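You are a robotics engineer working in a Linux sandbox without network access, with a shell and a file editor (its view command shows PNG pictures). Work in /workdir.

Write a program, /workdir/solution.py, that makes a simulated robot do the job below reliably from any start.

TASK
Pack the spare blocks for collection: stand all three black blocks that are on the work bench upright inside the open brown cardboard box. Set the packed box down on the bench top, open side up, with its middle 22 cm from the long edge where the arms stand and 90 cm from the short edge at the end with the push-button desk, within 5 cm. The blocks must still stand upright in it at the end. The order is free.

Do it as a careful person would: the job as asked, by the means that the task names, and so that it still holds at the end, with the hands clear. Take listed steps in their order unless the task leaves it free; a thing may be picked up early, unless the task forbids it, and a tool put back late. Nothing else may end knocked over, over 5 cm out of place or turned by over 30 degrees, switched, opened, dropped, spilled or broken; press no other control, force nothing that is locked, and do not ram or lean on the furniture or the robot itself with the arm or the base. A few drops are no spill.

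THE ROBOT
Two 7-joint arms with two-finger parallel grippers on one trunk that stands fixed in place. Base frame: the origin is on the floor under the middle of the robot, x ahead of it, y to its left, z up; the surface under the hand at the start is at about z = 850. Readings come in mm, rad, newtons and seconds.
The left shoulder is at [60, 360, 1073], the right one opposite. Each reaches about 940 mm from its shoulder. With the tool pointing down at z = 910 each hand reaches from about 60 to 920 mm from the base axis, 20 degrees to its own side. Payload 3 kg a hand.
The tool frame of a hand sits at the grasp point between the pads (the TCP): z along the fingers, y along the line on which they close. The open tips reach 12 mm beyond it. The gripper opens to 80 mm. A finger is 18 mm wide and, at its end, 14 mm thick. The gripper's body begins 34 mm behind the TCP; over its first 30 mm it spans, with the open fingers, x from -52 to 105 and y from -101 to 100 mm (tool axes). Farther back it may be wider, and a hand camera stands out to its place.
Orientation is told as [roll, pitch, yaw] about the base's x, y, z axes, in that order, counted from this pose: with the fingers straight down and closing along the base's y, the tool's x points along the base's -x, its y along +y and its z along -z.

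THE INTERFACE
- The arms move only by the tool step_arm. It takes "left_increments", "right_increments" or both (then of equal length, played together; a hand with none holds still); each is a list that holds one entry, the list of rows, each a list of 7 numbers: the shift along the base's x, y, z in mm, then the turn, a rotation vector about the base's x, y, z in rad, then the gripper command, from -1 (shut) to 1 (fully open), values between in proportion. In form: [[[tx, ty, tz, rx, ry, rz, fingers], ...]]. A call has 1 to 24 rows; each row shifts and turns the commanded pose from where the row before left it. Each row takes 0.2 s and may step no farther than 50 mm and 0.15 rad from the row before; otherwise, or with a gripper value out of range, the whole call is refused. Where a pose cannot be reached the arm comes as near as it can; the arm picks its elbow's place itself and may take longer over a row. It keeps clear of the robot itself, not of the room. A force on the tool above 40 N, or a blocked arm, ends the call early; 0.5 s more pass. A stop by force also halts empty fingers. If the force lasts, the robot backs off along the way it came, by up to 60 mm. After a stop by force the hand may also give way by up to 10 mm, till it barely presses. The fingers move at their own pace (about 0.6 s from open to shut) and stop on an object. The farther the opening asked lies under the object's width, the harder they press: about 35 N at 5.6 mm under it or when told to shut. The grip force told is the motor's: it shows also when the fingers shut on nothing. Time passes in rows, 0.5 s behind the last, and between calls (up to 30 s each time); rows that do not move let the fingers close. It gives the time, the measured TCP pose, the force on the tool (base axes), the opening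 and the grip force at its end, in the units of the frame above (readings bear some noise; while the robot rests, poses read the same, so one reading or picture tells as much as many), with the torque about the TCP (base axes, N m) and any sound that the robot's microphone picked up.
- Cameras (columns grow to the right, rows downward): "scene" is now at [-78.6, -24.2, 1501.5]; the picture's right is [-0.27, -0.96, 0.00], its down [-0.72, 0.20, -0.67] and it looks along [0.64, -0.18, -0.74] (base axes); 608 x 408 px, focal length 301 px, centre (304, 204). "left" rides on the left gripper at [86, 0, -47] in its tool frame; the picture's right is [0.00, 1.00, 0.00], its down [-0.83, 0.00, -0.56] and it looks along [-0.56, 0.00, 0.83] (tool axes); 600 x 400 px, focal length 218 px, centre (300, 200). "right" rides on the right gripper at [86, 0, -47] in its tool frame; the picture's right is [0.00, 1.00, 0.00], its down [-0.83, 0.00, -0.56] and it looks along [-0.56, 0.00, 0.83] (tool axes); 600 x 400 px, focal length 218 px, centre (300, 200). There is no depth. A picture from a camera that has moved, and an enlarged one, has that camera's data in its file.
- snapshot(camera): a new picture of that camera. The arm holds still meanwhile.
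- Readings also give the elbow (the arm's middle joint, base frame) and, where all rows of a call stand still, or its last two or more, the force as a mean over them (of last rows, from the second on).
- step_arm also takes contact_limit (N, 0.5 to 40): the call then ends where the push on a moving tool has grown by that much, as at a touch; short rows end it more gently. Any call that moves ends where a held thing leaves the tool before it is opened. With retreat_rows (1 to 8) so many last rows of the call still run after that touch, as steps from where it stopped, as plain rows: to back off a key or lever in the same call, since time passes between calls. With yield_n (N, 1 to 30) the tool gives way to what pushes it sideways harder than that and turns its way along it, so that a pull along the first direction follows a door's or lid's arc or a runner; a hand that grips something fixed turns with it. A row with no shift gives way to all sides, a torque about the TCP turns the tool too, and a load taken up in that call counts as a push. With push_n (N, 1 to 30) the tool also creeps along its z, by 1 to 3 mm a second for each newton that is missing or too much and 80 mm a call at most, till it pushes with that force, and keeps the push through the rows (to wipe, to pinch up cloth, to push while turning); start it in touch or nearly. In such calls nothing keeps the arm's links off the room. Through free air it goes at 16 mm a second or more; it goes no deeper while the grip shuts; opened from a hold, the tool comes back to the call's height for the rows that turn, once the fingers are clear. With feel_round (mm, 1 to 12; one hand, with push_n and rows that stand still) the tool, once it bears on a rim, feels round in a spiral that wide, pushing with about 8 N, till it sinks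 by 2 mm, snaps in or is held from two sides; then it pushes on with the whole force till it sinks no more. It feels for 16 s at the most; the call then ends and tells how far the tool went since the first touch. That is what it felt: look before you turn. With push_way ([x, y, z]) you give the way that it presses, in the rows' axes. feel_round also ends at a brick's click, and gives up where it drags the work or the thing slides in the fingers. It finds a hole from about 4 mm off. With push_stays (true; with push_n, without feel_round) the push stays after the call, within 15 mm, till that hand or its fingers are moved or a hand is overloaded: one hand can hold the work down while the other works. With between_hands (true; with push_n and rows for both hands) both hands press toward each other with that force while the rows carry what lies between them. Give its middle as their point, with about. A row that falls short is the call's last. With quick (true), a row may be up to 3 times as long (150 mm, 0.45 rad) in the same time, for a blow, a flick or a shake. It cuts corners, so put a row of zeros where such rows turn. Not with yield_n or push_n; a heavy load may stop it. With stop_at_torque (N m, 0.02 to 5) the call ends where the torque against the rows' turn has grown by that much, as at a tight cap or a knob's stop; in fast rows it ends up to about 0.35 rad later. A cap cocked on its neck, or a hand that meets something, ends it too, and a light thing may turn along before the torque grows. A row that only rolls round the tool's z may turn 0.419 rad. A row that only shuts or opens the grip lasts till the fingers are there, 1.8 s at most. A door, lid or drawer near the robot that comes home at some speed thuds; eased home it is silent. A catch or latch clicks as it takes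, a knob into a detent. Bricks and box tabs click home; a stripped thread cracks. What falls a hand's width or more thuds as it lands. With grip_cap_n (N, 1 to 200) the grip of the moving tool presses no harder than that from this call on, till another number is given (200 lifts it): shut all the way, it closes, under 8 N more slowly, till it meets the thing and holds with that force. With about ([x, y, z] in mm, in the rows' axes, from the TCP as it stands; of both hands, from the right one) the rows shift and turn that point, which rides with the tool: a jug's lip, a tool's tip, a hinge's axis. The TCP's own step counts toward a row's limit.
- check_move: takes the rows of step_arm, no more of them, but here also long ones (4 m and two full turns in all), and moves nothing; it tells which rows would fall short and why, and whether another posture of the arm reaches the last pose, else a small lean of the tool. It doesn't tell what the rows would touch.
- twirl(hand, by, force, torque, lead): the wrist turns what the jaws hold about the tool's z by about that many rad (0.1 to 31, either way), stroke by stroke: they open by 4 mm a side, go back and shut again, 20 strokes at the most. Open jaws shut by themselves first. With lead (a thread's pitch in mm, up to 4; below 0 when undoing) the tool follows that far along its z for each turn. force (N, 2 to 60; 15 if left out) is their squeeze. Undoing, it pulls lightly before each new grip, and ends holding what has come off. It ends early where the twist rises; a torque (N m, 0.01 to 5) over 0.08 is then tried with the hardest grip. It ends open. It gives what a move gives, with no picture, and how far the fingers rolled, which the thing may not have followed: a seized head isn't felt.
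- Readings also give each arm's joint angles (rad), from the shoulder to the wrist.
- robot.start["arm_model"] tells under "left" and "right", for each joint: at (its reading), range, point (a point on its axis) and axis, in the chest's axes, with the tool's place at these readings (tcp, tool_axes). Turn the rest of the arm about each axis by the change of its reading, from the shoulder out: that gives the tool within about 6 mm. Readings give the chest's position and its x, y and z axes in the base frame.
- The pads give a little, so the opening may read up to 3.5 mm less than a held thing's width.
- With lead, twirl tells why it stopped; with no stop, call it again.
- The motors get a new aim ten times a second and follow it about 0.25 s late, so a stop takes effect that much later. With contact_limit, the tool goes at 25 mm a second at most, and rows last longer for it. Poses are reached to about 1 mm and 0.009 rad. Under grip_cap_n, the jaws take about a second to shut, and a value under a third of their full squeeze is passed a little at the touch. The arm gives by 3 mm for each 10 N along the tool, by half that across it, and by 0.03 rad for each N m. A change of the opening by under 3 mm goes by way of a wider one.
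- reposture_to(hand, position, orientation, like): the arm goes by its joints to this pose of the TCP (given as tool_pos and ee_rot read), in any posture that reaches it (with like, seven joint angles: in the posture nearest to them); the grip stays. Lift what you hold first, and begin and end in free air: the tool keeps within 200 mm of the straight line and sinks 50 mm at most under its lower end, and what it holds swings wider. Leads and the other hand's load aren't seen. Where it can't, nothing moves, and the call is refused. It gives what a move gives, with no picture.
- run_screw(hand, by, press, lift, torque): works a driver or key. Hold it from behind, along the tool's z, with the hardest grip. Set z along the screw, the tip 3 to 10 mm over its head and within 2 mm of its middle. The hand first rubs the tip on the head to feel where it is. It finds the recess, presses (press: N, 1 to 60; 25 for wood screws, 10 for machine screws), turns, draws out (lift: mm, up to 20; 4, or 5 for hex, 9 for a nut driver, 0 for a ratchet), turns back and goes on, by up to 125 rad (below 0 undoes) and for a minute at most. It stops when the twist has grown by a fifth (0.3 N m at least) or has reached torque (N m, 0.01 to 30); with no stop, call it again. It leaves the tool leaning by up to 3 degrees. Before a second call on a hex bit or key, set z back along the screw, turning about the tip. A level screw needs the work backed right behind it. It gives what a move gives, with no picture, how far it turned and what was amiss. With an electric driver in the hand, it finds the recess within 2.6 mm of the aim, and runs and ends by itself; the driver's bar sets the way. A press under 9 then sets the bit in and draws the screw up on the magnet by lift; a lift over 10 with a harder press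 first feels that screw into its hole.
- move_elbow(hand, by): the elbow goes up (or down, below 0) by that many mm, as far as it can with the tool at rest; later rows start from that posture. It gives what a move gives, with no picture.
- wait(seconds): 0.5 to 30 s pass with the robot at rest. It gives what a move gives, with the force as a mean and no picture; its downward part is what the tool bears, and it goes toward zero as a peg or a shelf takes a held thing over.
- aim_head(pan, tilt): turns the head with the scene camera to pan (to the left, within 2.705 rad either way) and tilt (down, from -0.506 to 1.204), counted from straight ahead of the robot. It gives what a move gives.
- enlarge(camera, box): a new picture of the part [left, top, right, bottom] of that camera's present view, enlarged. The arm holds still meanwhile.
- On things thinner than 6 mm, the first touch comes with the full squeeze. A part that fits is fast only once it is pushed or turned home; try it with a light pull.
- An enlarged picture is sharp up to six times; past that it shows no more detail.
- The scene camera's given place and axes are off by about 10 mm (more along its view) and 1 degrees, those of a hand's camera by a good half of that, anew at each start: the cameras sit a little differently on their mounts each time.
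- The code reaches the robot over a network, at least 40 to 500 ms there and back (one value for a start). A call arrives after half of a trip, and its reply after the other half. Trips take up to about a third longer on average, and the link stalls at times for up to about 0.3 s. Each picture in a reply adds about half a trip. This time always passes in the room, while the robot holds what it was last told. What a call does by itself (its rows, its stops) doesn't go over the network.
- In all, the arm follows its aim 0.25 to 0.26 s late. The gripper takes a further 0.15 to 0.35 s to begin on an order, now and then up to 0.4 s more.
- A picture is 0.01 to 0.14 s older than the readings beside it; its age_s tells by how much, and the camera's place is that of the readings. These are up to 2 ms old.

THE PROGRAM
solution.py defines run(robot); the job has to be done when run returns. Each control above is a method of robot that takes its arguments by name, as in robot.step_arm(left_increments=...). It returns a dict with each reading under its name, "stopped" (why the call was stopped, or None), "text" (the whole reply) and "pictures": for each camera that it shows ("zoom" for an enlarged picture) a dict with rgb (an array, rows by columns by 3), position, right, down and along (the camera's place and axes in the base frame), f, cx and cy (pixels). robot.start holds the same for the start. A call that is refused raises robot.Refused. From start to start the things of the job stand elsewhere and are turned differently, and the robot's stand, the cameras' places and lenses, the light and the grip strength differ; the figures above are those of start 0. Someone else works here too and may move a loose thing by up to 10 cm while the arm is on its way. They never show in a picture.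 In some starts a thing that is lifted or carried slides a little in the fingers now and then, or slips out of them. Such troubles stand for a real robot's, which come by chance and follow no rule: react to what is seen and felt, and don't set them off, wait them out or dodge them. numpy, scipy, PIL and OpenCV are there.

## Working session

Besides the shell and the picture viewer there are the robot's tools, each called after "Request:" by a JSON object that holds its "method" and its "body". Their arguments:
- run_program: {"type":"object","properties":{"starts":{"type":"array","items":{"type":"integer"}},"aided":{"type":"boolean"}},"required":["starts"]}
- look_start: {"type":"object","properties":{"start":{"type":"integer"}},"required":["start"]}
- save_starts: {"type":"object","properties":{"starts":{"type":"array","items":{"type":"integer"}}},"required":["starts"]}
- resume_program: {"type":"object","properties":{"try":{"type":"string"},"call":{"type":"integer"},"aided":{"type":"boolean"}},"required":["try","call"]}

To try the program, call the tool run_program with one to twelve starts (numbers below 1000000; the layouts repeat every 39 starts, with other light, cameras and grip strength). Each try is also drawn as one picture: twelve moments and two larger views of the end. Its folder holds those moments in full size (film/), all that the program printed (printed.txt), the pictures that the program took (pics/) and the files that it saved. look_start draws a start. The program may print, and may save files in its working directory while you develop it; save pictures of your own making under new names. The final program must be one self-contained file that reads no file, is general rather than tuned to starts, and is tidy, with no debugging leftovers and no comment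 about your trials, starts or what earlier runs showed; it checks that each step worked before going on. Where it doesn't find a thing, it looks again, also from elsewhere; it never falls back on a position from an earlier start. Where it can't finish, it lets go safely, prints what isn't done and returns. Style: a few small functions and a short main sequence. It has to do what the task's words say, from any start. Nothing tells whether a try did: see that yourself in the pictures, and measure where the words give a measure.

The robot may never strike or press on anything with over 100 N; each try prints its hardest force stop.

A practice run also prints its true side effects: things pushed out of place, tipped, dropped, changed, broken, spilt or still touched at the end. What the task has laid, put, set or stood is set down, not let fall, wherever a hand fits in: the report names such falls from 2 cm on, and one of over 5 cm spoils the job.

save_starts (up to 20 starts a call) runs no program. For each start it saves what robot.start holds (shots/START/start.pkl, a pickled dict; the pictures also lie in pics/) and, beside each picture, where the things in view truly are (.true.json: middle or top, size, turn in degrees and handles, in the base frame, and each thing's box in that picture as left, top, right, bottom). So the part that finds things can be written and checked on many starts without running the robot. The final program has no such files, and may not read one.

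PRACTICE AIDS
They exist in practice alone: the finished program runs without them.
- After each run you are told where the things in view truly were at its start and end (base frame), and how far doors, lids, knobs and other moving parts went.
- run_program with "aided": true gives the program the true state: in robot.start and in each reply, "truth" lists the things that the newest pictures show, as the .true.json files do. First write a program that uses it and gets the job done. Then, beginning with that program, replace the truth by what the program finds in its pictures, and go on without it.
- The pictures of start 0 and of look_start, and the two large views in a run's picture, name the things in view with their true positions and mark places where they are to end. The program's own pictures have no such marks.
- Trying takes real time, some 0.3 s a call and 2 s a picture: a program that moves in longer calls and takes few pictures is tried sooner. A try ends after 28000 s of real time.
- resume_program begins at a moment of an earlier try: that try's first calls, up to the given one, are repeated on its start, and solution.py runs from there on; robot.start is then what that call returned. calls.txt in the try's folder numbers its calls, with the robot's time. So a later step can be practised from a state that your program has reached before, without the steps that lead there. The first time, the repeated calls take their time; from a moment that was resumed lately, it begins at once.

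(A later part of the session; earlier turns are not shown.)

```bash
cd /workdir && wc -l core.py tail.py solution.py final_v2.py && sed -n 1,400p core.py
```

```text
  1132 core.py
   181 tail.py
  1313 solution.py
  1113 final_v2.py
  3739 total
"""Stand three black blocks in the cardboard box and set the box down at its collection place.

The robot looks, does one thing, and looks again until the pictures show the job done.
Lengths are in mm, angles in rad. A hand pose is [x, y, z, roll, pitch, yaw] in the base frame.
"""
import heapq
import itertools
from contextlib import suppress
from dataclasses import dataclass, field, replace
from functools import cache, partial
from operator import itemgetter

import cv2
import numpy as np
from scipy.optimize import least_squares, minimize
from scipy.spatial.transform import Rotation

SIDE = {'left': 1, 'right': -1}
BENCH, BOX_FLOOR, RIM = 850, 856, 1010
BENCH_DEPTH = 800
FROM_CORNER = np.array([220, 900])           # the box's place, from the bench's front right corner
DESK = np.array([565, 230])                  # the middle of the built-in push-button desk, likewise
PACKING_X = 560                              # both hands reach into the box this far ahead
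SLOTS = ((0, 44), (36, -44), (-36, -44))     # places in the box that leave room for the hand
OPEN, TRAVEL = 80, 1080                      # full opening, safe TCP height
VIEWPOINTS = ((330, 0, 240, 1250, 0), (400, 0, 620, 1250, 0.2), (600, 0, 330, 1250, 0.3))
QUARTER = np.pi / 2


class Setback(Exception):
    """A step did not work; the robot has to let go and look again."""


class Slip(Setback):
    """The held thing has left the fingers."""


class Lost(Exception):
    """Something that the job needs cannot be found or reached."""


# ---------------------------------------------------------------- shapes

def corners(xs, ys, zs):
    return np.array(list(itertools.product(xs, ys, zs)), float)


def lattice(*ranges):
    return corners(*[np.linspace(a, b, int(abs(b - a) / 20) + 2) for a, b in ranges])


def spin(angle):
    return np.array([[np.cos(angle), -np.sin(angle)], [np.sin(angle), np.cos(angle)]])


def wrap(angle, period=2 * np.pi):
    return (angle + period / 2) % period - period / 2


BLOCK = np.vstack([corners((-36, 36), (-18, 18), (-48, 42)), corners((-36, 36), (-12, 12), (48,))])
LABEL = corners((-18, 18), (18,), (-45, -28))
# Which of a block's axes lie along x, y and z. A lying block's top end points along its x.
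STANCES = {'upright': [0, 1, 2], 'flat': [2, 0, 1], 'on edge': [2, 1, 0]}
SHAPES = {kind: BLOCK[:, order] + [0, 0, BLOCK[:, order[2]].max()] for kind, order in STANCES.items()}
SHAPES['upside down'] = SHAPES['upright']
SHAPES['box'] = np.vstack([
    corners((-154, 154), (-114, 114), (0,)), corners((-158, 158), (-118, 118), (160,)),
    corners((-173, 173), (-112, 112), (60,)), corners((-152, 152), (-133, 133), (60,))])
SHAPES['bin'] = np.vstack([corners((-85, 85), (-52, 52), (0, 30)), corners((-45, 85), (-55, 55), (70,))])
SHAPES['desk'] = corners((-190, 190), (-210, 210), (0, 100))
SLIDES = [spin(twelfth * np.pi / 6) @ [length, 0] for length in (50, 100) for twelfth in range(12)]
INNER, OUTER = np.array([150, 110]), np.array([158, 118])    # half sizes of the box at its rim
PAD = np.vstack([corners((-8.9, 8.9), (40.2, 48.4), (-6.3, 7.5)), corners((-5, 5), (40.2, 48.4), (10.5,))])
FINGER = np.vstack([corners((-9, 9), (0, width), (z,))
                    for width, z in ((14, 12), (14, -6), (20, -20), (26, -34))])
HAND = np.vstack([
    lattice((-16, 16), (-101, 101), (-34, -100)), lattice((-30, 30), (-80, 80), (-34, -100)),
    lattice((-52, 105), (-18, 18), (-34, -80)), corners((-45, 0, 45), (-45, 0, 45), (-120, -150)),
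    corners((-70, 0, 70), (-70, 0, 70), (-180, -220, -260))])


@dataclass(frozen=True)
class Thing:
    """The box, a block in one of its stances, or an obstacle."""
    kind: str
    x: float
    y: float
    yaw: float
    foot: float = BENCH

    @property
    def xy(self):
        return np.array([self.x, self.y])

    @property
    def extent(self):
        """Half length, half width and height."""
        return SHAPES[self.kind].max(axis=0)

    @property
    def boxed(self):
        return self.foot > BENCH

    def at(self, u, v):
        return self.xy + spin(self.yaw) @ [u, v]

    def local(self, points):
        return (np.asarray(points)[..., :2] - self.xy) @ spin(self.yaw)

    def place(self, points):
        return np.c_[points[:, :2] @ spin(self.yaw).T + self.xy, points[:, 2] + self.foot]

    def outline(self):
        return self.place(SHAPES[self.kind])

    def gap(self, xy):
        """Distance from the footprint."""
        return np.linalg.norm(np.maximum(abs(self.local(xy)) - self.extent[:2], 0), axis=-1)

    def offsets(self, points):
        """How far the points are beside and above the thing; of the box, its walls and hanging flaps."""
        side = self.gap(points)
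        if self.kind == 'box':
            local = abs(self.local(points))
            flare = np.clip(0.16 * (RIM - points[:, 2:]), 0, 16)
            side = np.linalg.norm(np.maximum(local - OUTER - flare, 0), axis=1)
            side = np.maximum(side, (INNER - local).min(axis=1))
        return side, points[:, 2] - self.foot - self.extent[2]


# ---------------------------------------------------------------- hand poses

def tool_axes(pose):
    return Rotation.from_euler('xyz', pose[3:]).as_matrix() * [-1, 1, -1]


def from_tool(pose, points):
    return pose[:3] + points @ tool_axes(pose).T


def to_tool(pose, points):
    return (points - pose[:3]) @ tool_axes(pose)


def hand_points(opening):
    finger = FINGER + [0, opening / 2, 0]
    return np.vstack([HAND, finger, finger * [1, -1, 1]])


def wrist(pose):
    return from_tool(pose, np.array([0, 0, -207]))


def wrist_middle(hand, xy):
    """The yaw at which the wrist is in the middle of its range."""
    return np.arctan2(xy[1] - 360 * SIDE[hand], xy[0] - 60) - SIDE[hand] * np.pi / 4


def hand_pose(hand, xy, z, yaw=0.0, pitch=0.0):
    middle = wrist_middle(hand, xy)
    return np.array([xy[0], xy[1], z, 0, pitch, middle + wrap(yaw - middle)])


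def rest_pose(hand):
    return hand_pose(hand, (330, 550 * SIDE[hand]), 1250)


def at_height(pose, z):
    return np.r_[pose[:2], z, pose[3:]]


def strain(hand, pose):
    """How awkward a pose is for the arm; infinite if it is out of reach."""
    span = np.linalg.norm(wrist(pose) - [60, 360 * SIDE[hand], 1073])
    twist = abs(pose[5] - wrist_middle(hand, pose))
    if not 250 < span < 780 or twist > 2.65:
        return np.inf
    return (span - 500) ** 2 / 200 + 20 * twist ** 2


# ---------------------------------------------------------------- pictures

def ramp(value, middle, half):
    return np.clip((value - middle) / half, -1, 1)


def hull_mask(pixels, shape):
    hull = cv2.convexHull(np.round(16 * pixels).astype(np.int32))
    return cv2.fillConvexPoly(np.zeros(shape, np.uint8), hull, 1, shift=4).view(bool)


def climb(score, start, steps):
    """The nearby maximum of score."""
    simplex = np.vstack([np.zeros(len(start)), np.eye(len(start))])
    for scale in (1, 0.3):
        best = minimize(lambda x: -score(start + x * steps * scale), simplex[0], method='Nelder-Mead',
                        options={'initial_simplex': simplex, 'xatol': 0.05, 'fatol': np.inf})
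        start = start + best.x * steps * scale
    return start


@dataclass
class Camera:
    """The bench's colour in a hand camera, and how the camera is turned and shifted on its mount."""
    white: tuple = (1, 1, 1)
    turn: tuple = (0, 0, 0)
    shift: tuple = (0, 0, 0)


class View:
    """A hand camera's picture. Its masks run from 1 (yes) through 0 (cannot tell) to -1 (no)."""

    def __init__(self, picture, camera):
        given = np.c_[picture['right'], picture['down'], picture['along']]
        self.axes = given @ Rotation.from_rotvec(camera.turn).as_matrix()
        self.eye = picture['position'] + self.axes @ camera.shift
        self.focal, self.centre = picture['f'], np.array([picture['cx'], picture['cy']]) - 0.5
        self.colour = cv2.GaussianBlur(picture['rgb'].astype(np.float32), (0, 0), 0.7) / np.float32(camera.white)
        self.light = self.colour.mean(axis=2)
        red, green, blue = np.moveaxis(self.colour, 2, 0)
        warmth = red - blue
        hue = (red - green) / np.maximum(warmth, 0.05)
        tint = warmth / (self.light + 0.01)
        matt = cv2.morphologyEx(self.light, cv2.MORPH_OPEN, np.ones((3, 3)))
        dim = np.interp(matt, (0.25, 0.38, 0.5, 0.7), (1, 0.4, 0, -1))
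        # A block's lettering and its bluish glints do not speak against it.
        lettering = cv2.morphologyEx(dim, cv2.MORPH_CLOSE, np.ones((9, 9)))
        glint = np.minimum(ramp(tint, -0.03, -0.03), ramp(matt, 0.9, -0.1))
        self.dark = np.minimum(np.maximum(dim, np.minimum(np.maximum(lettering, glint), 0)),
                               np.interp(warmth, (0.05, 0.09, 0.12, 0.16), (1, 0, -0.2, -1)))
        self.brown = np.minimum(ramp(warmth, 0.12, 0.06), ramp(abs(hue - 0.48), 0.17, -0.04))
        self.yellow = ramp((green - blue) / (self.light + 0.05), 0.5, 0.1)
        self.dark = np.maximum(self.dark, np.minimum(self.yellow, 0))        # the bin may hide a block
        self.pale = np.minimum(ramp(self.light, 0.55, 0.1), ramp(tint, 0.13, -0.05))

    def project(self, points):
        seen = (points - self.eye) @ self.axes
        return seen[:, :2] / np.maximum(seen[:, 2:], 5) * self.focal + self.centre

    def paint(self, points):
        """The pixels that the convex hull of the points covers."""
        return hull_mask(self.project(points), self.light.shape)

    def within(self, image, points):
        """The image's values inside the convex hull of the points."""
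        pixels = self.project(points)
        (left, top), (right, bottom) = np.maximum([pixels.min(axis=0), pixels.max(axis=0) + 2], 0).astype(int)
        part = image[top:bottom, left:right]
        return part[hull_mask(pixels - [left, top], part.shape)] if part.size else np.zeros(0)

    def sample(self, image, points):
        """The image's values at the points, 0 outside the picture."""
        pixels = np.round(self.project(points)).astype(int)[:, ::-1] + 1
        row, column = np.clip(pixels, 0, np.add(self.light.shape, 1)).T
        return np.pad(image, 1)[row, column]

    def discount(self, corner, pose, opening):
        """Leave out the fingers, and the floor and machines beyond the bench."""
        bench = self.paint(corners((corner[0] + 4, corner[0] + BENCH_DEPTH), (corner[1], 1000), (BENCH,)))
        self.brown[bench & (self.dark > 0)] = 0
        finger = FINGER * [1.5, 1.4, 1.1] + [0, opening / 2 - 3, 0]
        for mask in (self.dark, self.brown, self.yellow):
            mask[~bench & (mask > 0)] = 0
            for part in (finger, finger * [1, -1, 1], corners((-50, 36), (-100, 100), (-32,))):
                mask[self.paint(from_tool(pose, part))] = 0
        return self


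def mount_turn(pictures):
    """How the camera is turned on its mount: the rays to a feature seen twice have to meet."""
    sift, sights, pairs = cv2.SIFT_create(contrastThreshold=0.02, enable_precise_upscale=True), [], []
    for picture in pictures:
        view, (spots, looks) = View(picture, Camera()), sift.detectAndCompute(picture['rgb'], None)
        sights.append((view, np.array([[*(spot.pt - view.centre) / view.focal, 1] for spot in spots]), looks))
    for (one, rays, looks), (other, other_rays, other_looks) in itertools.combinations(sights, 2):
        matches = cv2.BFMatcher().knnMatch(looks, other_looks, k=2)
        i, j = np.array([(best.queryIdx, best.trainIdx) for best, second in matches
                         if best.distance < 0.7 * second.distance], int).reshape(-1, 2).T
        moved = np.linalg.norm(rays[i] - other_rays[j], axis=1) > 0.05
        pairs.append((one, rays[i[moved]], other, other_rays[j[moved]]))

    def misses(turn):
        matrix, pixels = Rotation.from_rotvec(turn).as_matrix(), [50 * turn]
        for one, rays, other, other_rays in pairs:
            normals = np.cross(rays @ (one.axes @ matrix).T, other.eye - one.eye)
            miss = np.sum(normals * (other_rays @ (other.axes @ matrix).T), axis=1)
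            pixels.append(miss / np.linalg.norm(normals, axis=1) * other.focal)
        return np.concatenate(pixels)

    rough = least_squares(misses, np.zeros(3), loss='cauchy', f_scale=2).x
    return least_squares(misses, rough, loss='cauchy', f_scale=0.4).x


def mount_shift(pictures, pose, camera):
    """How far the camera sits from its given place, told by the dark finger pads; None if unclear."""
    view = View(dict(pictures[-1], rgb=np.max([picture['rgb'] for picture in pictures], axis=0)), camera)
    pads = [from_tool(pose, PAD * [1, side, 1]) for side in (1, -1)]
    dark = ramp(view.light / np.percentile(view.light[240:370, 110:490], 6), 1.6, -0.3)

    def covered(shift):
        return np.concatenate([view.within(dark, pad - view.axes @ shift) for pad in pads])

    def score(shift):
        return covered(shift).sum()

    shift = climb(score, max(corners(*[(-8, 0, 8)] * 3), key=score), 4)
    return shift if covered(shift).mean() > 0.4 else None


def bench_corner(views):
    """The front right corner of the pale bench top; None if unclear."""
    xs, ys = np.arange(100, 480, 2.0), np.arange(-1250, -650, 2.0)
    pale = np.mean([view.sample(view.pale, corners(xs, ys, (BENCH,))) for view in views], axis=0)
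    pale = pale.reshape(len(xs), len(ys))
    total = pale[::-1, ::-1].cumsum(axis=0).cumsum(axis=1)[::-1, ::-1]
    i, j = np.unravel_index(total.argmax(), total.shape)
    clear = i > 10 and j > 10 and max(pale[i - 10:i, j:].mean(), pale[i:, j - 10:j].mean()) < 0 < total[i, j]
    return np.array([xs[i], ys[j]]) if clear else None


# A layer is a view together with the mask in which a thing is sought.

def cover(layers, thing):
    outline = thing.outline()
    return sum(view.within(mask, outline).sum() for view, mask in layers)


def match(layers, thing):
    """How fully the thing's outline is filled in the two views that show it best."""
    filled = [view.within(mask, thing.outline()) for view, mask in layers]
    return np.mean(sorted(pixels.sum() / max(len(pixels), 400) for pixels in filled)[-2:])


def fit(layers, guess, inertia=0.0):
    """Shift and turn the guess until its outline fits; inertia holds it where the views say nothing."""
    start, scale = np.array([guess.x, guess.y, guess.yaw]), np.array([1, 1, guess.extent[0]])

    def score(x):
        return cover(layers, Thing(guess.kind, *x, guess.foot)) - inertia * np.sum(((x - start) * scale) ** 2)

    return Thing(guess.kind, *climb(score, start, 10 / scale), guess.foot)


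def search(layers, kinds, seeds, foot, tries=2):
    """The best fitting thing near any of the seed points; None if the masks show none."""
    votes = np.array([view.sample(mask, seeds) for view, mask in layers])
    seeds = seeds[(votes.max(axis=0) > 0.5) & (votes.min(axis=0) > -0.5)]
    if not len(seeds):
        return None
    score, fits = partial(cover, layers), []
    for kind in kinds:
        guesses = [max((Thing(kind, x, y, yaw, foot) for x, y, _ in seeds[::1 + len(seeds) // 60]), key=score)
                   for yaw in np.arange(8) * np.pi / 8]
        best = guesses.index(max(guesses, key=score))
        fits += [fit(layers, guesses[best - turn]) for turn in range(0, 8, 8 // tries)]
    return max(fits, key=score)


def without(layers, things):
    """The layers with the pixels that these things explain set aside."""
    for thing in things:
        layers = [(view, mask * ~view.paint(thing.outline())) for view, mask in layers]
    return layers


def box_layers(views):
    return [(view, view.brown) for view in views]


def block_layers(views, box, boxed):
    """The dark masks for blocks in the box, or else around it. Pixels that refute a block count double."""
    layers = []
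    for view in views:
        mouth = view.paint(box.place(corners((-152, 152), (-112, 112), (RIM - BENCH,))))
        hidden = ~mouth if boxed else mouth | view.paint(box.outline()) & (view.dark < 0)
        layers.append((view, np.minimum(view.dark, 2 * view.dark) * ~hidden))
    return layers


def find_box(views, corner):
    seeds = corners(corner[0] + np.arange(100, 720, 40), np.arange(-600, 600, 40), (BENCH + 90,))
    box = search(box_layers(views), ['box'], seeds, BENCH, tries=8)
    if box and match(box_layers(views), box) > 0.35:
        return replace(box, yaw=QUARTER + wrap(box.yaw - QUARTER, np.pi))
    return None


def find_bins(views, box, corner):
    """The yellow parts bin, with its low lip to the front, if the views show it."""
    layers = without([(view, view.yellow) for view in views], [box])
    seeds = corners(corner[0] + np.arange(20, 780, 30), np.arange(corner[1], 900, 30), (BENCH + 35,))
    found = search(layers, ['bin'], seeds, BENCH)
    return [fit(layers, replace(found, yaw=wrap(found.yaw, np.pi)))] if found and match(layers, found) > 0.3 else []


def arrange(layers, seeds, foot, blocks):
    """Add blocks while dark pixels call for them, and revise each beside the others: (evidence, block) pairs."""
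    def best_beside(others, seeds):
        for other in others:
            seeds = seeds[other.gap(seeds) > 12]
```

```bash
cd /workdir && sed -n 400,780p core.py
```

```text
            seeds = seeds[other.gap(seeds) > 12]
        block = search(without(layers, others), STANCES, seeds, foot)
        return [block] if block and all(other.gap(block.xy) > 8 for other in others) else []

    def evidence(block):
        return match(without(layers, set(blocks) - {block}), block)

    while len(blocks) < 3 and (more := [block for block in best_beside(blocks, seeds) if evidence(block) > 0.2]):
        blocks = blocks + more
    for _ in range(len(blocks) * min(len(blocks), 2)):
        block, *blocks = blocks
        rest, near = without(layers, blocks), np.linalg.norm(seeds[:, :2] - block.xy, axis=1) < 30
        blocks.append(max(fit(rest, block), *best_beside(blocks, seeds[near]), block, key=partial(cover, rest)))
    return [(evidence(block), block) for block in blocks]


def find_blocks(views, box, corner):
    """The three blocks, or as many of them as the views show."""
    def explained(found):
        blocks = [block for _, block in found]
        return sum(cover(without(inside, blocks[:i]), block) - 300 for i, block in enumerate(blocks))

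    inside, outside = block_layers(views, box, True), block_layers(views, box, False)
    seeds = corners(corner[0] + np.arange(10, 700, 12), np.arange(corner[1], 900, 12), (BENCH + 28,))
    boxed = (abs(box.local(seeds)) < INNER).all(axis=1)
    slots = [Thing('upright', *box.at(*slot), box.yaw + QUARTER, BOX_FLOOR) for slot in SLOTS]
    starts = {(), tuple(block for block in slots if match(inside, block) > 0.2)}
    found = max((arrange(inside, seeds[boxed], BOX_FLOOR, list(start)) for start in starts), key=explained)
    found += arrange(outside, seeds[~boxed & (seeds[:, 0] < corner[0] + 580)], BENCH, [])
    found.sort(key=lambda pair: -pair[0])
    return [top_end_first(views, block) for evidence, block in found[:3] if evidence > 0.25]


def lettering(views, block, end):
    """How clearly white lettering shows near the block's foot (end 1) or near its top (end -1)."""
    clearest, order = 0, STANCES[block.kind]
    for view, face in itertools.product(views, (1, -1)):
        label = block.place((LABEL * [1, face, end])[:, order] + [0, 0, block.extent[2] / 2])
        normal = np.diff(block.place(np.array([[0, 0, 0], [0, face, 0]])[:, order]), axis=0)[0]
        sight = view.eye - label.mean(axis=0)
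        if sight @ normal > 0.25 * np.linalg.norm(sight):
            strokes = cv2.morphologyEx(view.light, cv2.MORPH_TOPHAT, np.ones((9, 9))) * (view.dark >= 0)
            pixels = view.within(strokes, label)
            clearest = max(clearest, pixels.sum() / max(len(pixels), 30))
    return clearest


def top_end_first(views, block):
    """Tell a block's ends apart by the lettering at its foot. A lying block's x points to its top."""
    foot, top = lettering(views, block, 1), lettering(views, block, -1)
    if block.kind != 'upright':
        return replace(block, yaw=block.yaw + np.pi * (top > foot))
    return replace(block, kind='upside down', yaw=wrap(block.yaw, np.pi)) if top > foot + 0.11 else block


# ---------------------------------------------------------------- the robot

class Bot:
    """The two arms and their cameras."""

    def __init__(self, robot):
        self.robot, self.state = robot, robot.start
        self.aim = {hand: self.pose(hand) for hand in SIDE}
        self.opening = dict.fromkeys(SIDE, OPEN)
        self.holding = []
        self.cameras, self.corner = {}, None

    def pose(self, hand):
        position, (roll, pitch, yaw) = self.state[hand + '_tool_pos'], self.state[hand + '_ee_rot']
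        return hand_pose(hand, position, position[2], yaw, pitch) + [0, 0, 0, roll, 0, 0]

    def width(self, hand):
        return self.state[hand + '_gripper_width']

    def rows(self, hand, poses):
        poses = np.vstack([self.aim[hand], poses])
        turns = Rotation.from_euler('xyz', poses[:, 3:])
        rows = np.c_[np.diff(poses[:, :3], axis=0), (turns[1:] * turns[:-1].inv()).as_rotvec(),
                     np.full(len(poses) - 1, self.opening[hand] / 40 - 1)]
        return {hand + '_increments': [rows.tolist()]}

    def can_reach(self, paths):
        """Whether the hands can follow their paths while an idle one makes way."""
        rows, count = {}, max(map(len, paths.values()))
        for hand in SIDE:
            stops = np.vstack([self.aim[hand], paths.get(hand, [rest_pose(hand)] * count)])
            rows.update(self.rows(hand, np.vstack([np.linspace(a, b, 24 // count + 1)[1:]
                                                   for a, b in zip(stops, stops[1:])])))
        reply = self.robot.check_move(**rows)
        return not any(reply.get(hand + ' hand would fall short') for hand in paths)

    def play(self, paths, step=45, **options):
        """Send the hands through their waypoints together; True if the move was stopped."""
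        paths = {hand: np.vstack([self.aim[hand], path]) for hand, path in paths.items()}
        legs = np.max([np.maximum(np.linalg.norm(np.diff(path[:, :3], axis=0), axis=1) / step,
                                  np.linalg.norm(np.diff(path[:, 3:], axis=0), axis=1) / 0.135)
                       for path in paths.values()], axis=0)
        knots = np.r_[0, np.cumsum(legs + 1e-6)]
        pace = np.cumsum(np.r_[0.5, np.ones(int(knots[-1])), 0.5, 0])
        for times in np.split(pace / pace[-1] * knots[-1], range(24, len(pace), 24)):
            rows = {}
            for hand, path in paths.items():
                poses = np.array([np.interp(times, knots, values) for values in path.T]).T
                rows.update(self.rows(hand, poses))
                self.aim[hand] = poses[-1]
            self.state = self.robot.step_arm(**rows, **options)
            stop = self.state['stopped'] or ''
            if stop or 'push_n' in options:
                self.accept(paths)
            if any(self.width(hand) < 4 or 'left the tool' in stop for hand in self.holding):
                raise Slip('the load slipped')
            if stop:
                return True
        return False

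    def accept(self, hands):
        """Take the hands' measured poses as their aims."""
        self.aim.update({hand: self.pose(hand) for hand in hands})

    def drift(self, paths, step=45):
        """A move through free air that may fall short."""
        self.play(paths, step)
        self.accept(paths)

    def move(self, paths, step=45):
        """A move that has to arrive."""
        stopped = self.play(paths, step)
        errors = np.array([self.pose(hand) - self.aim[hand] for hand in paths])
        if stopped or np.any(abs(errors) > [8, 8, 8, 0.06, 0.06, 0.06]):
            self.accept(paths)
            raise Setback('an arm did not arrive')

    def feel(self, poses, force=5):
        """Go slowly to the poses; True if a touch ended the move."""
        return self.play({hand: [pose] for hand, pose in poses.items()}, contact_limit=force)

    def go_above(self, poses):
        """Bring the hands over the poses at a safe height, and an idle hand out of the way."""
        self.move({hand: [at_height(poses[hand], TRAVEL) if hand in poses else rest_pose(hand)] for hand in SIDE})

    def jaws(self, openings):
        self.opening.update({hand: min(opening, OPEN) for hand, opening in openings.items()})
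        rows = {}
        for hand in openings:
            rows.update(self.rows(hand, [self.aim[hand]]))
        self.state = self.robot.step_arm(**rows)

    def grip(self, hand, width):
        self.jaws({hand: 0})
        if not -8 < self.width(hand) - width < 8:
            raise Setback('the grip missed')
        self.holding.append(hand)

    def let_go(self, hands):
        """Open a little, draw straight up, and open fully."""
        self.holding = []
        self.jaws({hand: self.width(hand) + 10 for hand in hands})
        self.drift({hand: [at_height(self.aim[hand], self.aim[hand][2] + 35)] for hand in hands}, step=15)
        self.drift({hand: [at_height(self.aim[hand], max(TRAVEL, self.aim[hand][2]))] for hand in hands})
        self.jaws(dict.fromkeys(hands, OPEN))

    def withdraw(self):
        """Set down whatever is still held and take the hands clear."""
        loaded, self.holding = [hand for hand in self.holding if self.width(hand) > 4], []
        if loaded:
            self.feel({hand: at_height(self.aim[hand], BENCH + 15) for hand in loaded})
        low = [hand for hand in SIDE if self.aim[hand][2] < TRAVEL - 10 or self.opening[hand] < OPEN]
        if low:
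            self.let_go(low)

    def picture(self, hand):
        return self.robot.snapshot(camera=hand)['pictures'][hand]

    def look(self, hand):
        view = View(self.picture(hand), self.cameras[hand])
        return view.discount(self.corner, self.pose(hand), self.width(hand))

    def spread(self, x, y, half, z, pitch):
        """Hold the hands up on either side of (x, y)."""
        self.drift({hand: [hand_pose(hand, (x, y + side * half), z, 0, pitch)] for hand, side in SIDE.items()})

    def straighten(self):
        """Hold the hands up, and give an arm whose elbow has wandered its first posture back."""
        self.spread(*VIEWPOINTS[0])
        for hand, pose in self.aim.items():
            if self.state[hand + '_elbow'][2] < 1335:
                with suppress(self.robot.Refused):
                    self.state = self.robot.reposture_to(
                        hand=hand, position=pose[:3].tolist(), orientation=pose[3:].tolist(),
                        like=self.robot.start[hand + '_joint angles'])
        self.accept(SIDE)

    def look_from(self, *viewpoint):
        self.spread(*viewpoint)
        return [self.look(hand) for hand in SIDE]


def calibrate(bot):
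    """Learn each camera's colour and mounting, and where the bench's corner is."""
    pictures = {hand: [] for hand in SIDE}
    strip = lattice((380, 520), (-800, 800), (BENCH, BENCH))
    for count, (x, half, z) in enumerate(((430, 520, 1250), (430, 560, 1110), (420, 660, 1180), (400, 780, 1230),
                                          (330, 720, 1250), (480, 620, 1230), (360, 850, 1200))):
        bot.spread(x, 0, half, z, 0.3)
        for hand, taken in pictures.items():
            taken.append(bot.picture(hand))
        if count < 3:
            continue
        for hand, taken in pictures.items():
            views = [View(picture, Camera()) for picture in taken]
            colours = np.hstack([[view.sample(view.colour[..., i], strip) for i in range(3)] for view in views])
            camera = Camera(np.median(colours[:, colours.any(axis=0)], axis=1), mount_turn(taken))
            bot.cameras[hand] = replace(camera, shift=mount_shift(taken, bot.pose(hand), camera))
        if all(camera.shift is not None for camera in bot.cameras.values()):
            bot.corner = bench_corner([View(picture, bot.cameras['right']) for picture in pictures['right'][2:]])
            if bot.corner is not None:
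                return
    raise Lost('the corner of the bench was not found')


def look_into(bot, box):
    """Views of the box from both sides and from straight above."""
    x, hand = min(box.x + 10, 660), 'left' if box.y > 0 else 'right'
    views = bot.look_from(x, box.y, 150, 1200, 0.2)
    bot.spread(x, box.y - 150 * SIDE[hand], 150, 1200, 0.2)
    return views + [bot.look(hand)]


def survey(bot, thorough):
    """Find the box and the blocks, from more viewpoints as long as any is missing."""
    views, box, blocks = [], None, []
    bot.straighten()
    for count, viewpoint in enumerate(VIEWPOINTS):
        views += bot.look_from(*viewpoint)
        if not box:
            rough = find_box(views, bot.corner)
            above = look_into(bot, rough) if rough else []
            box = rough and find_box(above, bot.corner)
            views += above
        blocks = find_blocks(views, box, bot.corner) if box else []
        lying = any(block.kind != 'upright' for block in blocks)
        if len(blocks) == 3 and not thorough and (count > 0 or not lying):
            break
    if not blocks:
        raise Setback('no block was found' if box else 'the box was not found')
    return Scene(box, blocks, [Thing('desk', *bot.corner + DESK, 0), *find_bins(views, box, bot.corner)], bot.corner)


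# ---------------------------------------------------------------- planning

@dataclass
class Scene:
    box: Thing
    blocks: list
    obstacles: list
    corner: np.ndarray
    stood: set = None                        # the slots in which the robot has set a block down

    def others(self, block):
        return [other for other in self.blocks if other is not block]

    def around(self, block):
        """Everything on the bench but this block."""
        return [self.box, *self.obstacles, *self.others(block)]

    def offsets(self, points, block):
        """How far the points are beside and above each thing around the block."""
        return np.hstack([thing.offsets(points) for thing in self.around(block)])

    def clearance(self, points, block):
        """Least distance of the points from the bench and the things around the block."""
        distances = np.linalg.norm(np.maximum(self.offsets(points, block), 0), axis=0)
        return min(points[:, 2].min() - BENCH, distances.min())

    def box_way(self, xy):
        """The box's poses on its way to xy, where it is turned along the bench."""
        shifts = [Thing('box', *point, self.box.yaw) for point in np.linspace(self.box.xy, xy, 6)]
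        return shifts + [Thing('box', *xy, yaw) for yaw in np.linspace(self.box.yaw, QUARTER, 9)[1:]]

    def packing_way(self):
        """As box_way, to where the box is packed; only the box as it stands if that is near enough."""
        place = np.array([PACKING_X, self.corner[1] + FROM_CORNER[1]])
        ready = np.linalg.norm(self.box.xy - place) < 25 and abs(self.box.yaw - QUARTER) < 0.2
        return [self.box] if ready else self.box_way(place)

    def strays(self):
        """The blocks that are too near the bench's edge, the box's way or its packing place."""
        way = self.packing_way()
        return [block for block in self.blocks if not block.boxed and (
            block.x < self.corner[0] + 130 or way[-1].gap(block.xy) < 115
            or any(box.gap(block.xy) < 70 for box in way))]

    def free_spots(self, block, room):
        """Other places on the front strip of the bench, with room around them and for the strays that follow."""
        way = self.packing_way()
        spots = self.corner + corners((150, 180), np.arange(250, 1640, 35), (0,))[:, :2]
        side = np.sign(spots[:, 1] - way[-1].y)
        queue = sum(side == np.sign(other.y - way[-1].y) for other in self.strays() if other is not block)
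        free = np.min([box.gap(spots) for box in way], axis=0) > room + 160 * queue
        for other in self.others(block):
            free &= other.gap(spots) > (100 if block.kind == 'upright' else 150)
        return spots[free & (np.linalg.norm(spots - block.xy, axis=1) > 50)]

    def slot_of(self, block):
        """The slot in which the block stands upright, if any."""
        return next((slot for slot in SLOTS if block.kind == 'upright' and block.boxed
                     and np.linalg.norm(self.box.at(*slot) - block.xy) < 28), None)

    def askew(self, block):
        """How far a standing block's ends are from where its slot would have them."""
        turn = wrap(block.yaw - self.box.yaw - QUARTER, np.pi)
        return np.linalg.norm(self.box.at(*self.slot_of(block)) - block.xy) + 30 * abs(turn)


@dataclass(frozen=True)
class Grip:
    """How a hand holds a block: ahead of its middle, above its foot, turned and pitched."""
    hand: str
    ahead: float
    height: float
    turn: float
    pitch: float

    def on(self, block):
        yaw = block.yaw + self.turn
        xy = block.xy + spin(yaw) @ [self.ahead, 0]
        return hand_pose(self.hand, xy, block.foot + self.height, yaw, self.pitch)

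    def width(self, block):
        return 2 * block.extent[round(self.turn / QUARTER + 1) % 2]

    def snug(self, block):
        """The least opening with which the fingers pass the block."""
        return min(self.width(block) + 12, OPEN)

    def body(self, block):
        return from_tool(self.on(block), hand_points(self.snug(block)))


@dataclass(order=True)
class Move:
    """A block's move to its target, where the hand ends in the given pose."""
    cost: float
    block: Thing = field(compare=False)
    grip: Grip = field(compare=False)
    target: Thing = field(compare=False)
    end: np.ndarray = field(compare=False)
    path: list = field(compare=False, default=None)


def grips(block):
    """The ways in which a hand can hold the block from above."""
    upright = block.kind == 'upright'
    turns = np.arange(0, 4, 1 if upright else 2) * QUARTER
    for hand, turn, pitch in itertools.product(SIDE, turns, (0, 0.35, -0.35)):
        depth = 14 if block.kind == 'flat' else 18 if pitch else 23
        for ahead in (0,) if upright or pitch else (0, 22, -22):
            yield Grip(hand, ahead, block.extent[2] - depth, turn, pitch)


# A way to move a block is its grip, the grip as it is at the target, and the target.

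def shifting(block, targets):
    """Ways to move the block, as it is, to one of the targets."""
    return [(grip, grip, target) for grip in grips(block) for target in targets]


def raising(scene, block):
    """Ways to turn a block's top end upward where it is, by swinging the hand through a quarter turn."""
    ahead, up, kind, turn = {'flat': (25, 3, 'upright', QUARTER), 'on edge': (25, 20, 'upright', 0),
                             'upside down': (20, 25, 'on edge', 0)}[block.kind]
    target = Thing(kind, block.x, block.y, block.yaw + turn)
    for hand in SIDE:
        first = Grip(hand, ahead, block.extent[2] / 2 + up, 0, QUARTER / 2)
        last = Grip(hand, -up, target.extent[2] / 2 + ahead, -turn, -QUARTER / 2)
        wrists = np.array([wrist(first.on(block)), wrist(last.on(target))])
        if scene.clearance(wrists, block) > 125 and max(block.x, wrists[0, 0]) < scene.corner[0] + 230:
            yield first, last, target


def packing(scene, block, spread=1.0):
```

```bash
cd /workdir && sed -n 780,1132p core.py
```

```text
def packing(scene, block, spread=1.0):
    """Ways to stand an upright block in a slot that no other block has been given."""
    box, taken = scene.box, scene.stood - {scene.slot_of(block)}
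    return shifting(block, [Thing('upright', *box.at(spread * u, spread * v), box.yaw + turn, BOX_FLOOR)
                            for u, v in SLOTS if (u, v) not in taken for turn in (QUARTER, -QUARTER)])


def squeezing(scene, block):
    """Ways to pack the block a little nearer to the walls."""
    return packing(scene, block, spread=1.15)


def parking(scene, block, room=130):
    """Ways to move a block to a free spot; a lying one is laid with its top end away from the box."""
    spots = scene.free_spots(block, room)
    if block.kind == 'upright':
        return shifting(block, [Thing('upright', *spot, yaw) for spot in spots for yaw in (0, np.pi)])
    return shifting(block, [Thing(block.kind, *spot, np.sign(spot[1] - scene.box.y) * QUARTER) for spot in spots])


def laying(scene, block):
    """Ways to park a lying block so far from the box that it can be raised there."""
    return parking(scene, block, room=280)


def courses(scene, move):
    """The chains of poses by which a move may go. The back of the bench holds other things."""
    block, target, edge = move.block, move.target, scene.corner[0]
    start, end = move.grip.on(block), move.end
    if block.boxed and target.boxed or block.kind != target.kind:
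        return [[start, end]]
    if block.boxed or target.boxed:
        x, y, z = (end if block.boxed else start)[:3]
        beside_box = np.r_[min(x, edge + 180), scene.box.y + 300 * np.sign(y - scene.box.y), z, end[3:]]
        free = all(other.gap(beside_box) > 100 for other in scene.others(block))
        return [[start, end]] + [[start, beside_box, end]] * free
    lanes = [[start, np.r_[x, start[1:]], np.r_[x, end[1:]], end] for x in (edge + 110, edge + 225)]
    return lanes + [[start, end]] * bool(block.x < edge + 240)


def route(scene, move):
    """The lowest path on which the hand and the block pass everything, and its price."""
    def swept(first, last):
        return np.vstack([from_tool(pose, points) for pose in np.linspace(first, last, 12)])

    def leg(first, last):
        passing = swept(first, last)
        side, above = scene.offsets(passing, block)
        lift = np.max(28 - above[side < margin], initial=block.foot + least - passing[:, 2].min())
        brink = max(scene.corner[0] + 110 - first[0], 0)
        price = lift * (1 + np.linalg.norm((last - first)[:2]) / 100 + brink / 20)
        return price, [at_height(pose, pose[2] + lift) for pose in (first, last)]

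    block, start, end = move.block, move.grip.on(move.block), move.end
    load = to_tool(start, block.place(lattice(*zip(block.extent * [-1, -1, 0], block.extent))))
    points = np.vstack([hand_points(40), load])
    side, above = scene.offsets(np.vstack([from_tool(pose, points) for pose in (start, end)]), block)
    least = 32 if block.kind == 'flat' else 20
    margin = max(np.min(0.8 * side[above < 0], initial=14), 2)
    options = [list(map(leg, stops, stops[1:])) for stops in courses(scene, move)]
    prices, paths = zip(*min(options, key=lambda legs: sum(price for price, _ in legs)))
    return sum(prices), sum(paths, [])


def plan(bot, scene, block, ways, shuffle):
    """The easiest of the ways that is clear and in reach; None if there is none."""
    @cache
    def effort(grip):
        room = scene.clearance(grip.body(block), block)
        if room < 3:
            return np.inf
        insecurity = 600 * abs(grip.pitch) + 8 * grip.width(block) + 3 * abs(grip.ahead)
        return strain(grip.hand, grip.on(block)) + insecurity + 60 * max(14 - room, 0) + shuffle * np.random.rand()

    queue, refused = [], []
    for grip, last_grip, target in ways:
        if effort(grip) < np.inf:
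            start, end = grip.on(block), last_grip.on(target)
            cost = effort(grip) + strain(grip.hand, end) + np.linalg.norm((end - start) * [1, 1, 0, 0, 0, 100])
            heapq.heappush(queue, Move(cost, block, grip, target, end))
    while queue and queue[0].cost < np.inf:
        move = heapq.heappop(queue)
        grip, start, end = move.grip, move.grip.on(block), move.end
        if refused.count(grip) > 2:
            continue
        if not move.path:
            points = from_tool(end, hand_points(grip.snug(block) - 2))
            if scene.clearance(np.vstack([points, move.target.outline() + [0, 0, 9]]), block) > 4:
                price, path = route(scene, move)
                heapq.heappush(queue, replace(move, cost=move.cost + price, path=path))
        elif bot.can_reach({grip.hand: [at_height(start, TRAVEL), start, *move.path, end, at_height(end, TRAVEL)]}):
            return move
        else:
            refused.append(grip)
    return None


def slides_inside(scene, block):
    """Shifts that would let a hand get at a block in the box, with their prices."""
    for slide in SLIDES + [part * (scene.box.xy - block.xy) for part in (1, 0.6, 0.3)]:
        moved = replace(block, x=block.x + slide[0], y=block.y + slide[1])
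        if (abs(scene.box.local(moved.outline())) < INNER).all():
            waist = block.place(lattice(*zip(block.extent * [-1, -1, 0.5], block.extent * [1, 1, 0.5])))
            rubs = sum(scene.clearance(waist + [*part * slide, 0], block) == 0 for part in (0.3, 0.6, 1))
            room = max(scene.clearance(grip.body(moved), block) for grip in grips(block))
            yield 60 * rubs - 15 * min(room, 14) + np.linalg.norm(moved.xy - scene.box.xy), slide


def slides_outside(scene, block):
    """Shifts that would give a block on the bench more room, with their prices."""
    for slide in SLIDES:
        ahead, way = block.x + slide[0] - scene.corner[0], np.linspace(block.xy, block.xy + slide, 4)
        gaps = np.transpose([thing.gap(way) for thing in scene.around(block)])
        if (gaps > np.minimum(gaps[0] - 5, 60)).all():
            aside = abs(way[-1, 1] - scene.box.y)
            yield 4 * max(ahead - 220, 0) - 3 * min(ahead, 180, *gaps[-1]) - aside / 2, slide


def presses(scene, block):
    """Ways to put one fingertip, or both, on a block: price, hand, opening and pose."""
    spots, z = corners((-1, 0, 1), (-1, 0, 1), (0,)) * (block.extent - 9), block.foot + block.extent[2] + 13
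    yaws = scene.box.yaw + np.arange(8) * np.pi / 4
    for hand, (u, v, _), yaw, pitch, finger in itertools.product(SIDE, spots, yaws, (0, -0.3, -0.5), (0, 47, -47)):
        pose, opening = hand_pose(hand, block.at(u, v) + spin(yaw) @ [0, finger], z, yaw, pitch), OPEN * bool(finger)
        room = scene.clearance(from_tool(pose, hand_points(opening)), block)
        price = strain(hand, pose) / 4 + np.hypot(u, v) + 100 * abs(pitch) + abs(finger) + 15 * max(10 - room, 0)
        if room > 3 and price < np.inf:
            yield price, hand, opening, pose


def drag_plan(bot, scene, block, shuffle):
    """Where a fingertip can press on a block, and how it slides the block along; None if it cannot."""
    def shuffled(options):
        return sorted(((price + shuffle * np.random.rand(), *rest) for price, *rest in options), key=itemgetter(0))

    slides = shuffled((slides_inside if block.boxed else slides_outside)(scene, block))[:6]
    ways = [(cost + price, *press, np.r_[slide, 0, 0, 0, 0])
            for cost, *press in shuffled(presses(scene, block)) for price, slide in slides]
    for _, hand, opening, start, slide in sorted(ways, key=itemgetter(0)):
        if (scene.clearance(from_tool(start + slide, hand_points(opening)), block) > 3 and bot.can_reach(
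                {hand: [at_height(start, TRAVEL), start, start + slide, at_height(start + slide, TRAVEL)]})):
            return hand, opening, start, slide
    return None


def box_holds(loaded):
    """Ways to hold the box by its walls, with their prices. A loaded box is best held in both hands."""
    if loaded:
        yield -5000, [('left', 157, 0, -QUARTER), ('right', -157, 0, -QUARTER)]
    for hand, side, along, turn in itertools.product(SIDE, (1, -1), (0, 1, -1), (0, np.pi)):
        yield 800 * abs(along), [(hand, 90 * along, 117 * side, turn)]
        yield 800 * abs(along) + 300, [(hand, 157 * side, 55 * along, turn + QUARTER)]


def box_plan(bot, scene, way, shuffle):
    """The easiest paths on which the hands can carry the box along the way."""
    options, loaded = [], any(block.boxed for block in scene.blocks)
    for price, holds in box_holds(loaded):
        paths = {hand: [hand_pose(hand, box.at(u, v), 1000 if loaded else 1012, box.yaw + turn) for box in way]
                 for hand, u, v, turn in holds}
        effort = max(strain(hand, at_height(pose, 1040)) for hand, path in paths.items() for pose in path)
        options.append((price + effort + shuffle * np.random.rand(), paths))
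    for price, paths in sorted(options, key=itemgetter(0)):
        from_above = {hand: [at_height(path[0], TRAVEL), *path] for hand, path in paths.items()}
        if price < np.inf and bot.can_reach(from_above):
            return paths
    raise Setback('no hand can get at the box')


# ---------------------------------------------------------------- actions

def take(bot, scene, block, grip):
    """Go down to the block, looking again on the way, and grip it."""
    hand, others = grip.hand, scene.others(block)
    bot.go_above({hand: grip.on(block)})
    if scene.clearance(from_tool(grip.on(block), hand_points(OPEN)), block) < 14:
        bot.jaws({hand: grip.snug(block)})
    for z in (1050, block.foot + block.extent[2] + 32):
        pose = at_height(grip.on(block), z)
        if bot.feel({hand: pose}) if z < 1050 else bot.move({hand: [pose]}):
            raise Setback('the hand met something')
        layers = without(block_layers([bot.look(hand)], scene.box, block.boxed), others)
        seen = fit(layers, block, inertia=1)
        if match(layers, seen) < 0.2 or np.linalg.norm(seen.xy - block.xy) > 20:
            raise Setback('the block has been moved')
        block = seen
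    bot.move({hand: [at_height(grip.on(block), z)]}, step=10)
    if bot.feel({hand: grip.on(block)}):
        raise Setback('the hand met something')
    bot.grip(hand, grip.width(block))


def lower(bot, hand, pose, boxed):
    """Lower the held block by feel; True if it came to rest at the height of the pose."""
    slow = pose[2] + (115 if boxed else 25)
    if bot.aim[hand][2] > slow:
        bot.move({hand: [at_height(pose, slow)]}, step=25)
    return bot.feel({hand: at_height(pose, pose[2] - 10)}, force=4) and bot.pose(hand)[2] < pose[2] + 28


def box_offset(bot, box, hands, loads=()):
    """How far the box stands from where it was seen before."""
    layers = without(box_layers([bot.look(hand) for hand in hands]), loads)
    return np.linalg.norm(fit(layers, box, inertia=3).xy - box.xy)


def sag(bot, hand, load):
    """How far the load, an outline in the tool's axes, has slid down in the fingers."""
    view, outline = View(bot.picture(hand), bot.cameras[hand]), from_tool(bot.pose(hand), load)
    return max(range(-10, 40, 3), key=lambda drop: view.within(view.dark, outline - [0, 0, drop]).sum())


def carry_over_rim(bot, scene, move, path):
    """Carry the block over its slot, as long as it sits well in the fingers; True if the box is still there."""
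    hand, target = move.grip.hand, move.target
    for poses in filter(len, (path[:-2], path[-2:-1])):
        bot.move({hand: poses}, step=40)
        if sag(bot, hand, to_tool(move.end, target.outline())) > 12:
            raise Slip('the block has slid in the fingers')
    bot.move({hand: path[-1:]}, step=40)
    load = replace(target, foot=target.foot + path[-1][2] - move.end[2])
    return box_offset(bot, scene.box, [hand], [load]) < 18


def transfer(bot, scene, move):
    """Carry a block to its target, or back to where it was if it cannot be set down there."""
    hand, block, target = move.grip.hand, move.block, move.target
    take(bot, scene, block, move.grip)
    scene.stood.discard(scene.slot_of(block))
    start, free = bot.aim[hand], True
    path = [at_height(start, move.path[0][2])] + move.path[1:]
    if target.boxed and not block.boxed:
        free = carry_over_rim(bot, scene, move, path)
    else:
        bot.move({hand: path}, step=40)
    if not free or not lower(bot, hand, move.end, target.boxed):
        bot.move({hand: path[::-1]}, step=40)
        lower(bot, hand, start, block.boxed)
        bot.let_go([hand])
        raise Setback('the place for the block was not free')
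    bot.let_go([hand])
    scene.stood.update({scene.slot_of(target)} - {None})


def drag(bot, scene, blocks, shuffle):
    """Press on one of the blocks with the fingertips and slide it to where it has more room."""
    for block in blocks:
        if way := drag_plan(bot, scene, block, shuffle):
            break
    else:
        raise Setback('no hand can get at a block')
    hand, opening, start, slide = way
    bot.go_above({hand: start})
    bot.jaws({hand: opening})
    touched = bot.feel({hand: at_height(start, block.foot + 35)})
    if not touched or bot.aim[hand][2] > block.foot + 135:
        raise Setback('the fingers did not land on the block')
    press = {'step': 6, 'push_n': 8, 'push_way': [0, 0, -1]}
    bot.play({hand: [bot.aim[hand]]}, **press)
    bot.play({hand: [bot.aim[hand] + slide]}, contact_limit=16, **press)
    bot.let_go([hand])


def carry_box(bot, scene, way, shuffle):
    """Grip the box by its walls, carry it along the way and set it down."""
    def poses(step, z):
        return {hand: at_height(path[step], z) for hand, path in paths.items()}

    paths = box_plan(bot, scene, way, shuffle)
    bot.go_above(poses(0, TRAVEL))
    if box_offset(bot, scene.box, paths) > 18:
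        raise Setback('the box has been moved')
    if bot.feel(poses(0, 985)):
        raise Setback('a hand met the box')
    for hand in paths:
        bot.grip(hand, 14)
    bot.move({hand: path[:1] for hand, path in paths.items()}, step=8)
    bot.move({hand: path[1:] for hand, path in paths.items()}, step=20)
    bot.feel(poses(-1, 978))
    bot.let_go(paths)


# ---------------------------------------------------------------- the job

def wishes(scene):
    """What would bring the job on, most useful first: a kind of move, and the blocks that it is for."""
    def upright(blocks):
        return [block for block in blocks if block.kind == 'upright']

    def lying(blocks):
        return [block for block in blocks if block.kind != 'upright']

    inside, stray = [block for block in scene.blocks if block.boxed], scene.strays()
    fallen = [block for block in inside if scene.slot_of(block) not in scene.stood]
    ready = [block for block in scene.blocks if block not in inside + stray]
    if fallen:
        return [(packing, upright(fallen)), (laying, lying(fallen)), (parking, fallen), (parking, inside)]
    if len(scene.packing_way()) > 1:
        return [(laying, lying(stray)), (parking, stray)]
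    return [(packing, upright(ready)), (squeezing, upright(ready)), (raising, lying(ready)),
            (laying, lying(ready + stray)), (parking, stray),
            (packing, [block for block in inside if upright(ready) and scene.askew(block) > 10])]


def best_move(bot, scene, shuffle):
    """The easiest move of the most useful kind that can be made; None if there is none."""
    for kind, blocks in wishes(scene):
        moves = [move for block in blocks if (move := plan(bot, scene, block, kind(scene, block), shuffle))]
        if moves:
            return min(moves)
    return None


def pack_and_deliver(bot, stood):
    """Look and act until the box is seen at its place with every block in it; stood collects the filled slots."""
    goal = bot.corner + FROM_CORNER
    delivered, misses, drags = False, 0, 0
    for _ in range(80):
        try:
            scene = replace(survey(bot, thorough=misses > 1), stood=stood)
            stood &= {scene.slot_of(block) for block in scene.blocks}
            packed = len(stood) == len(scene.blocks)
            if packed and delivered and np.linalg.norm(scene.box.xy - goal) < 20:
                return
            wanted, delivered = [block for _, blocks in wishes(scene) for block in blocks], False
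            if packed or not wanted:
                carry_box(bot, scene, scene.box_way(goal) if packed else scene.packing_way(), 300 * misses)
                delivered = packed
            elif misses % 3 < 2 and (move := best_move(bot, scene, 300 * misses)):
                transfer(bot, scene, move)
                drags = 0
            else:
                drags += 1
                drag(bot, scene, wanted, 60 * (drags - 1))
            misses = 0
        except Setback as setback:
            print(f'Looking again: {setback}.')
            bot.withdraw()
            misses += not isinstance(setback, Slip)
            if misses > 8:
                break
    raise Lost('too many attempts failed')


def run(robot):
    bot, stood = Bot(robot), set()
    try:
        calibrate(bot)
        pack_and_deliver(bot, stood)
        print('Done.' if len(stood) == 3 else f'Not done: only {len(stood)} of the three blocks were found.')
    except (Lost, robot.Refused) as reason:
        bot.withdraw()
        print(f'Not done: {3 - len(stood)} blocks are left to pack and the box is not delivered ({reason}).')
```

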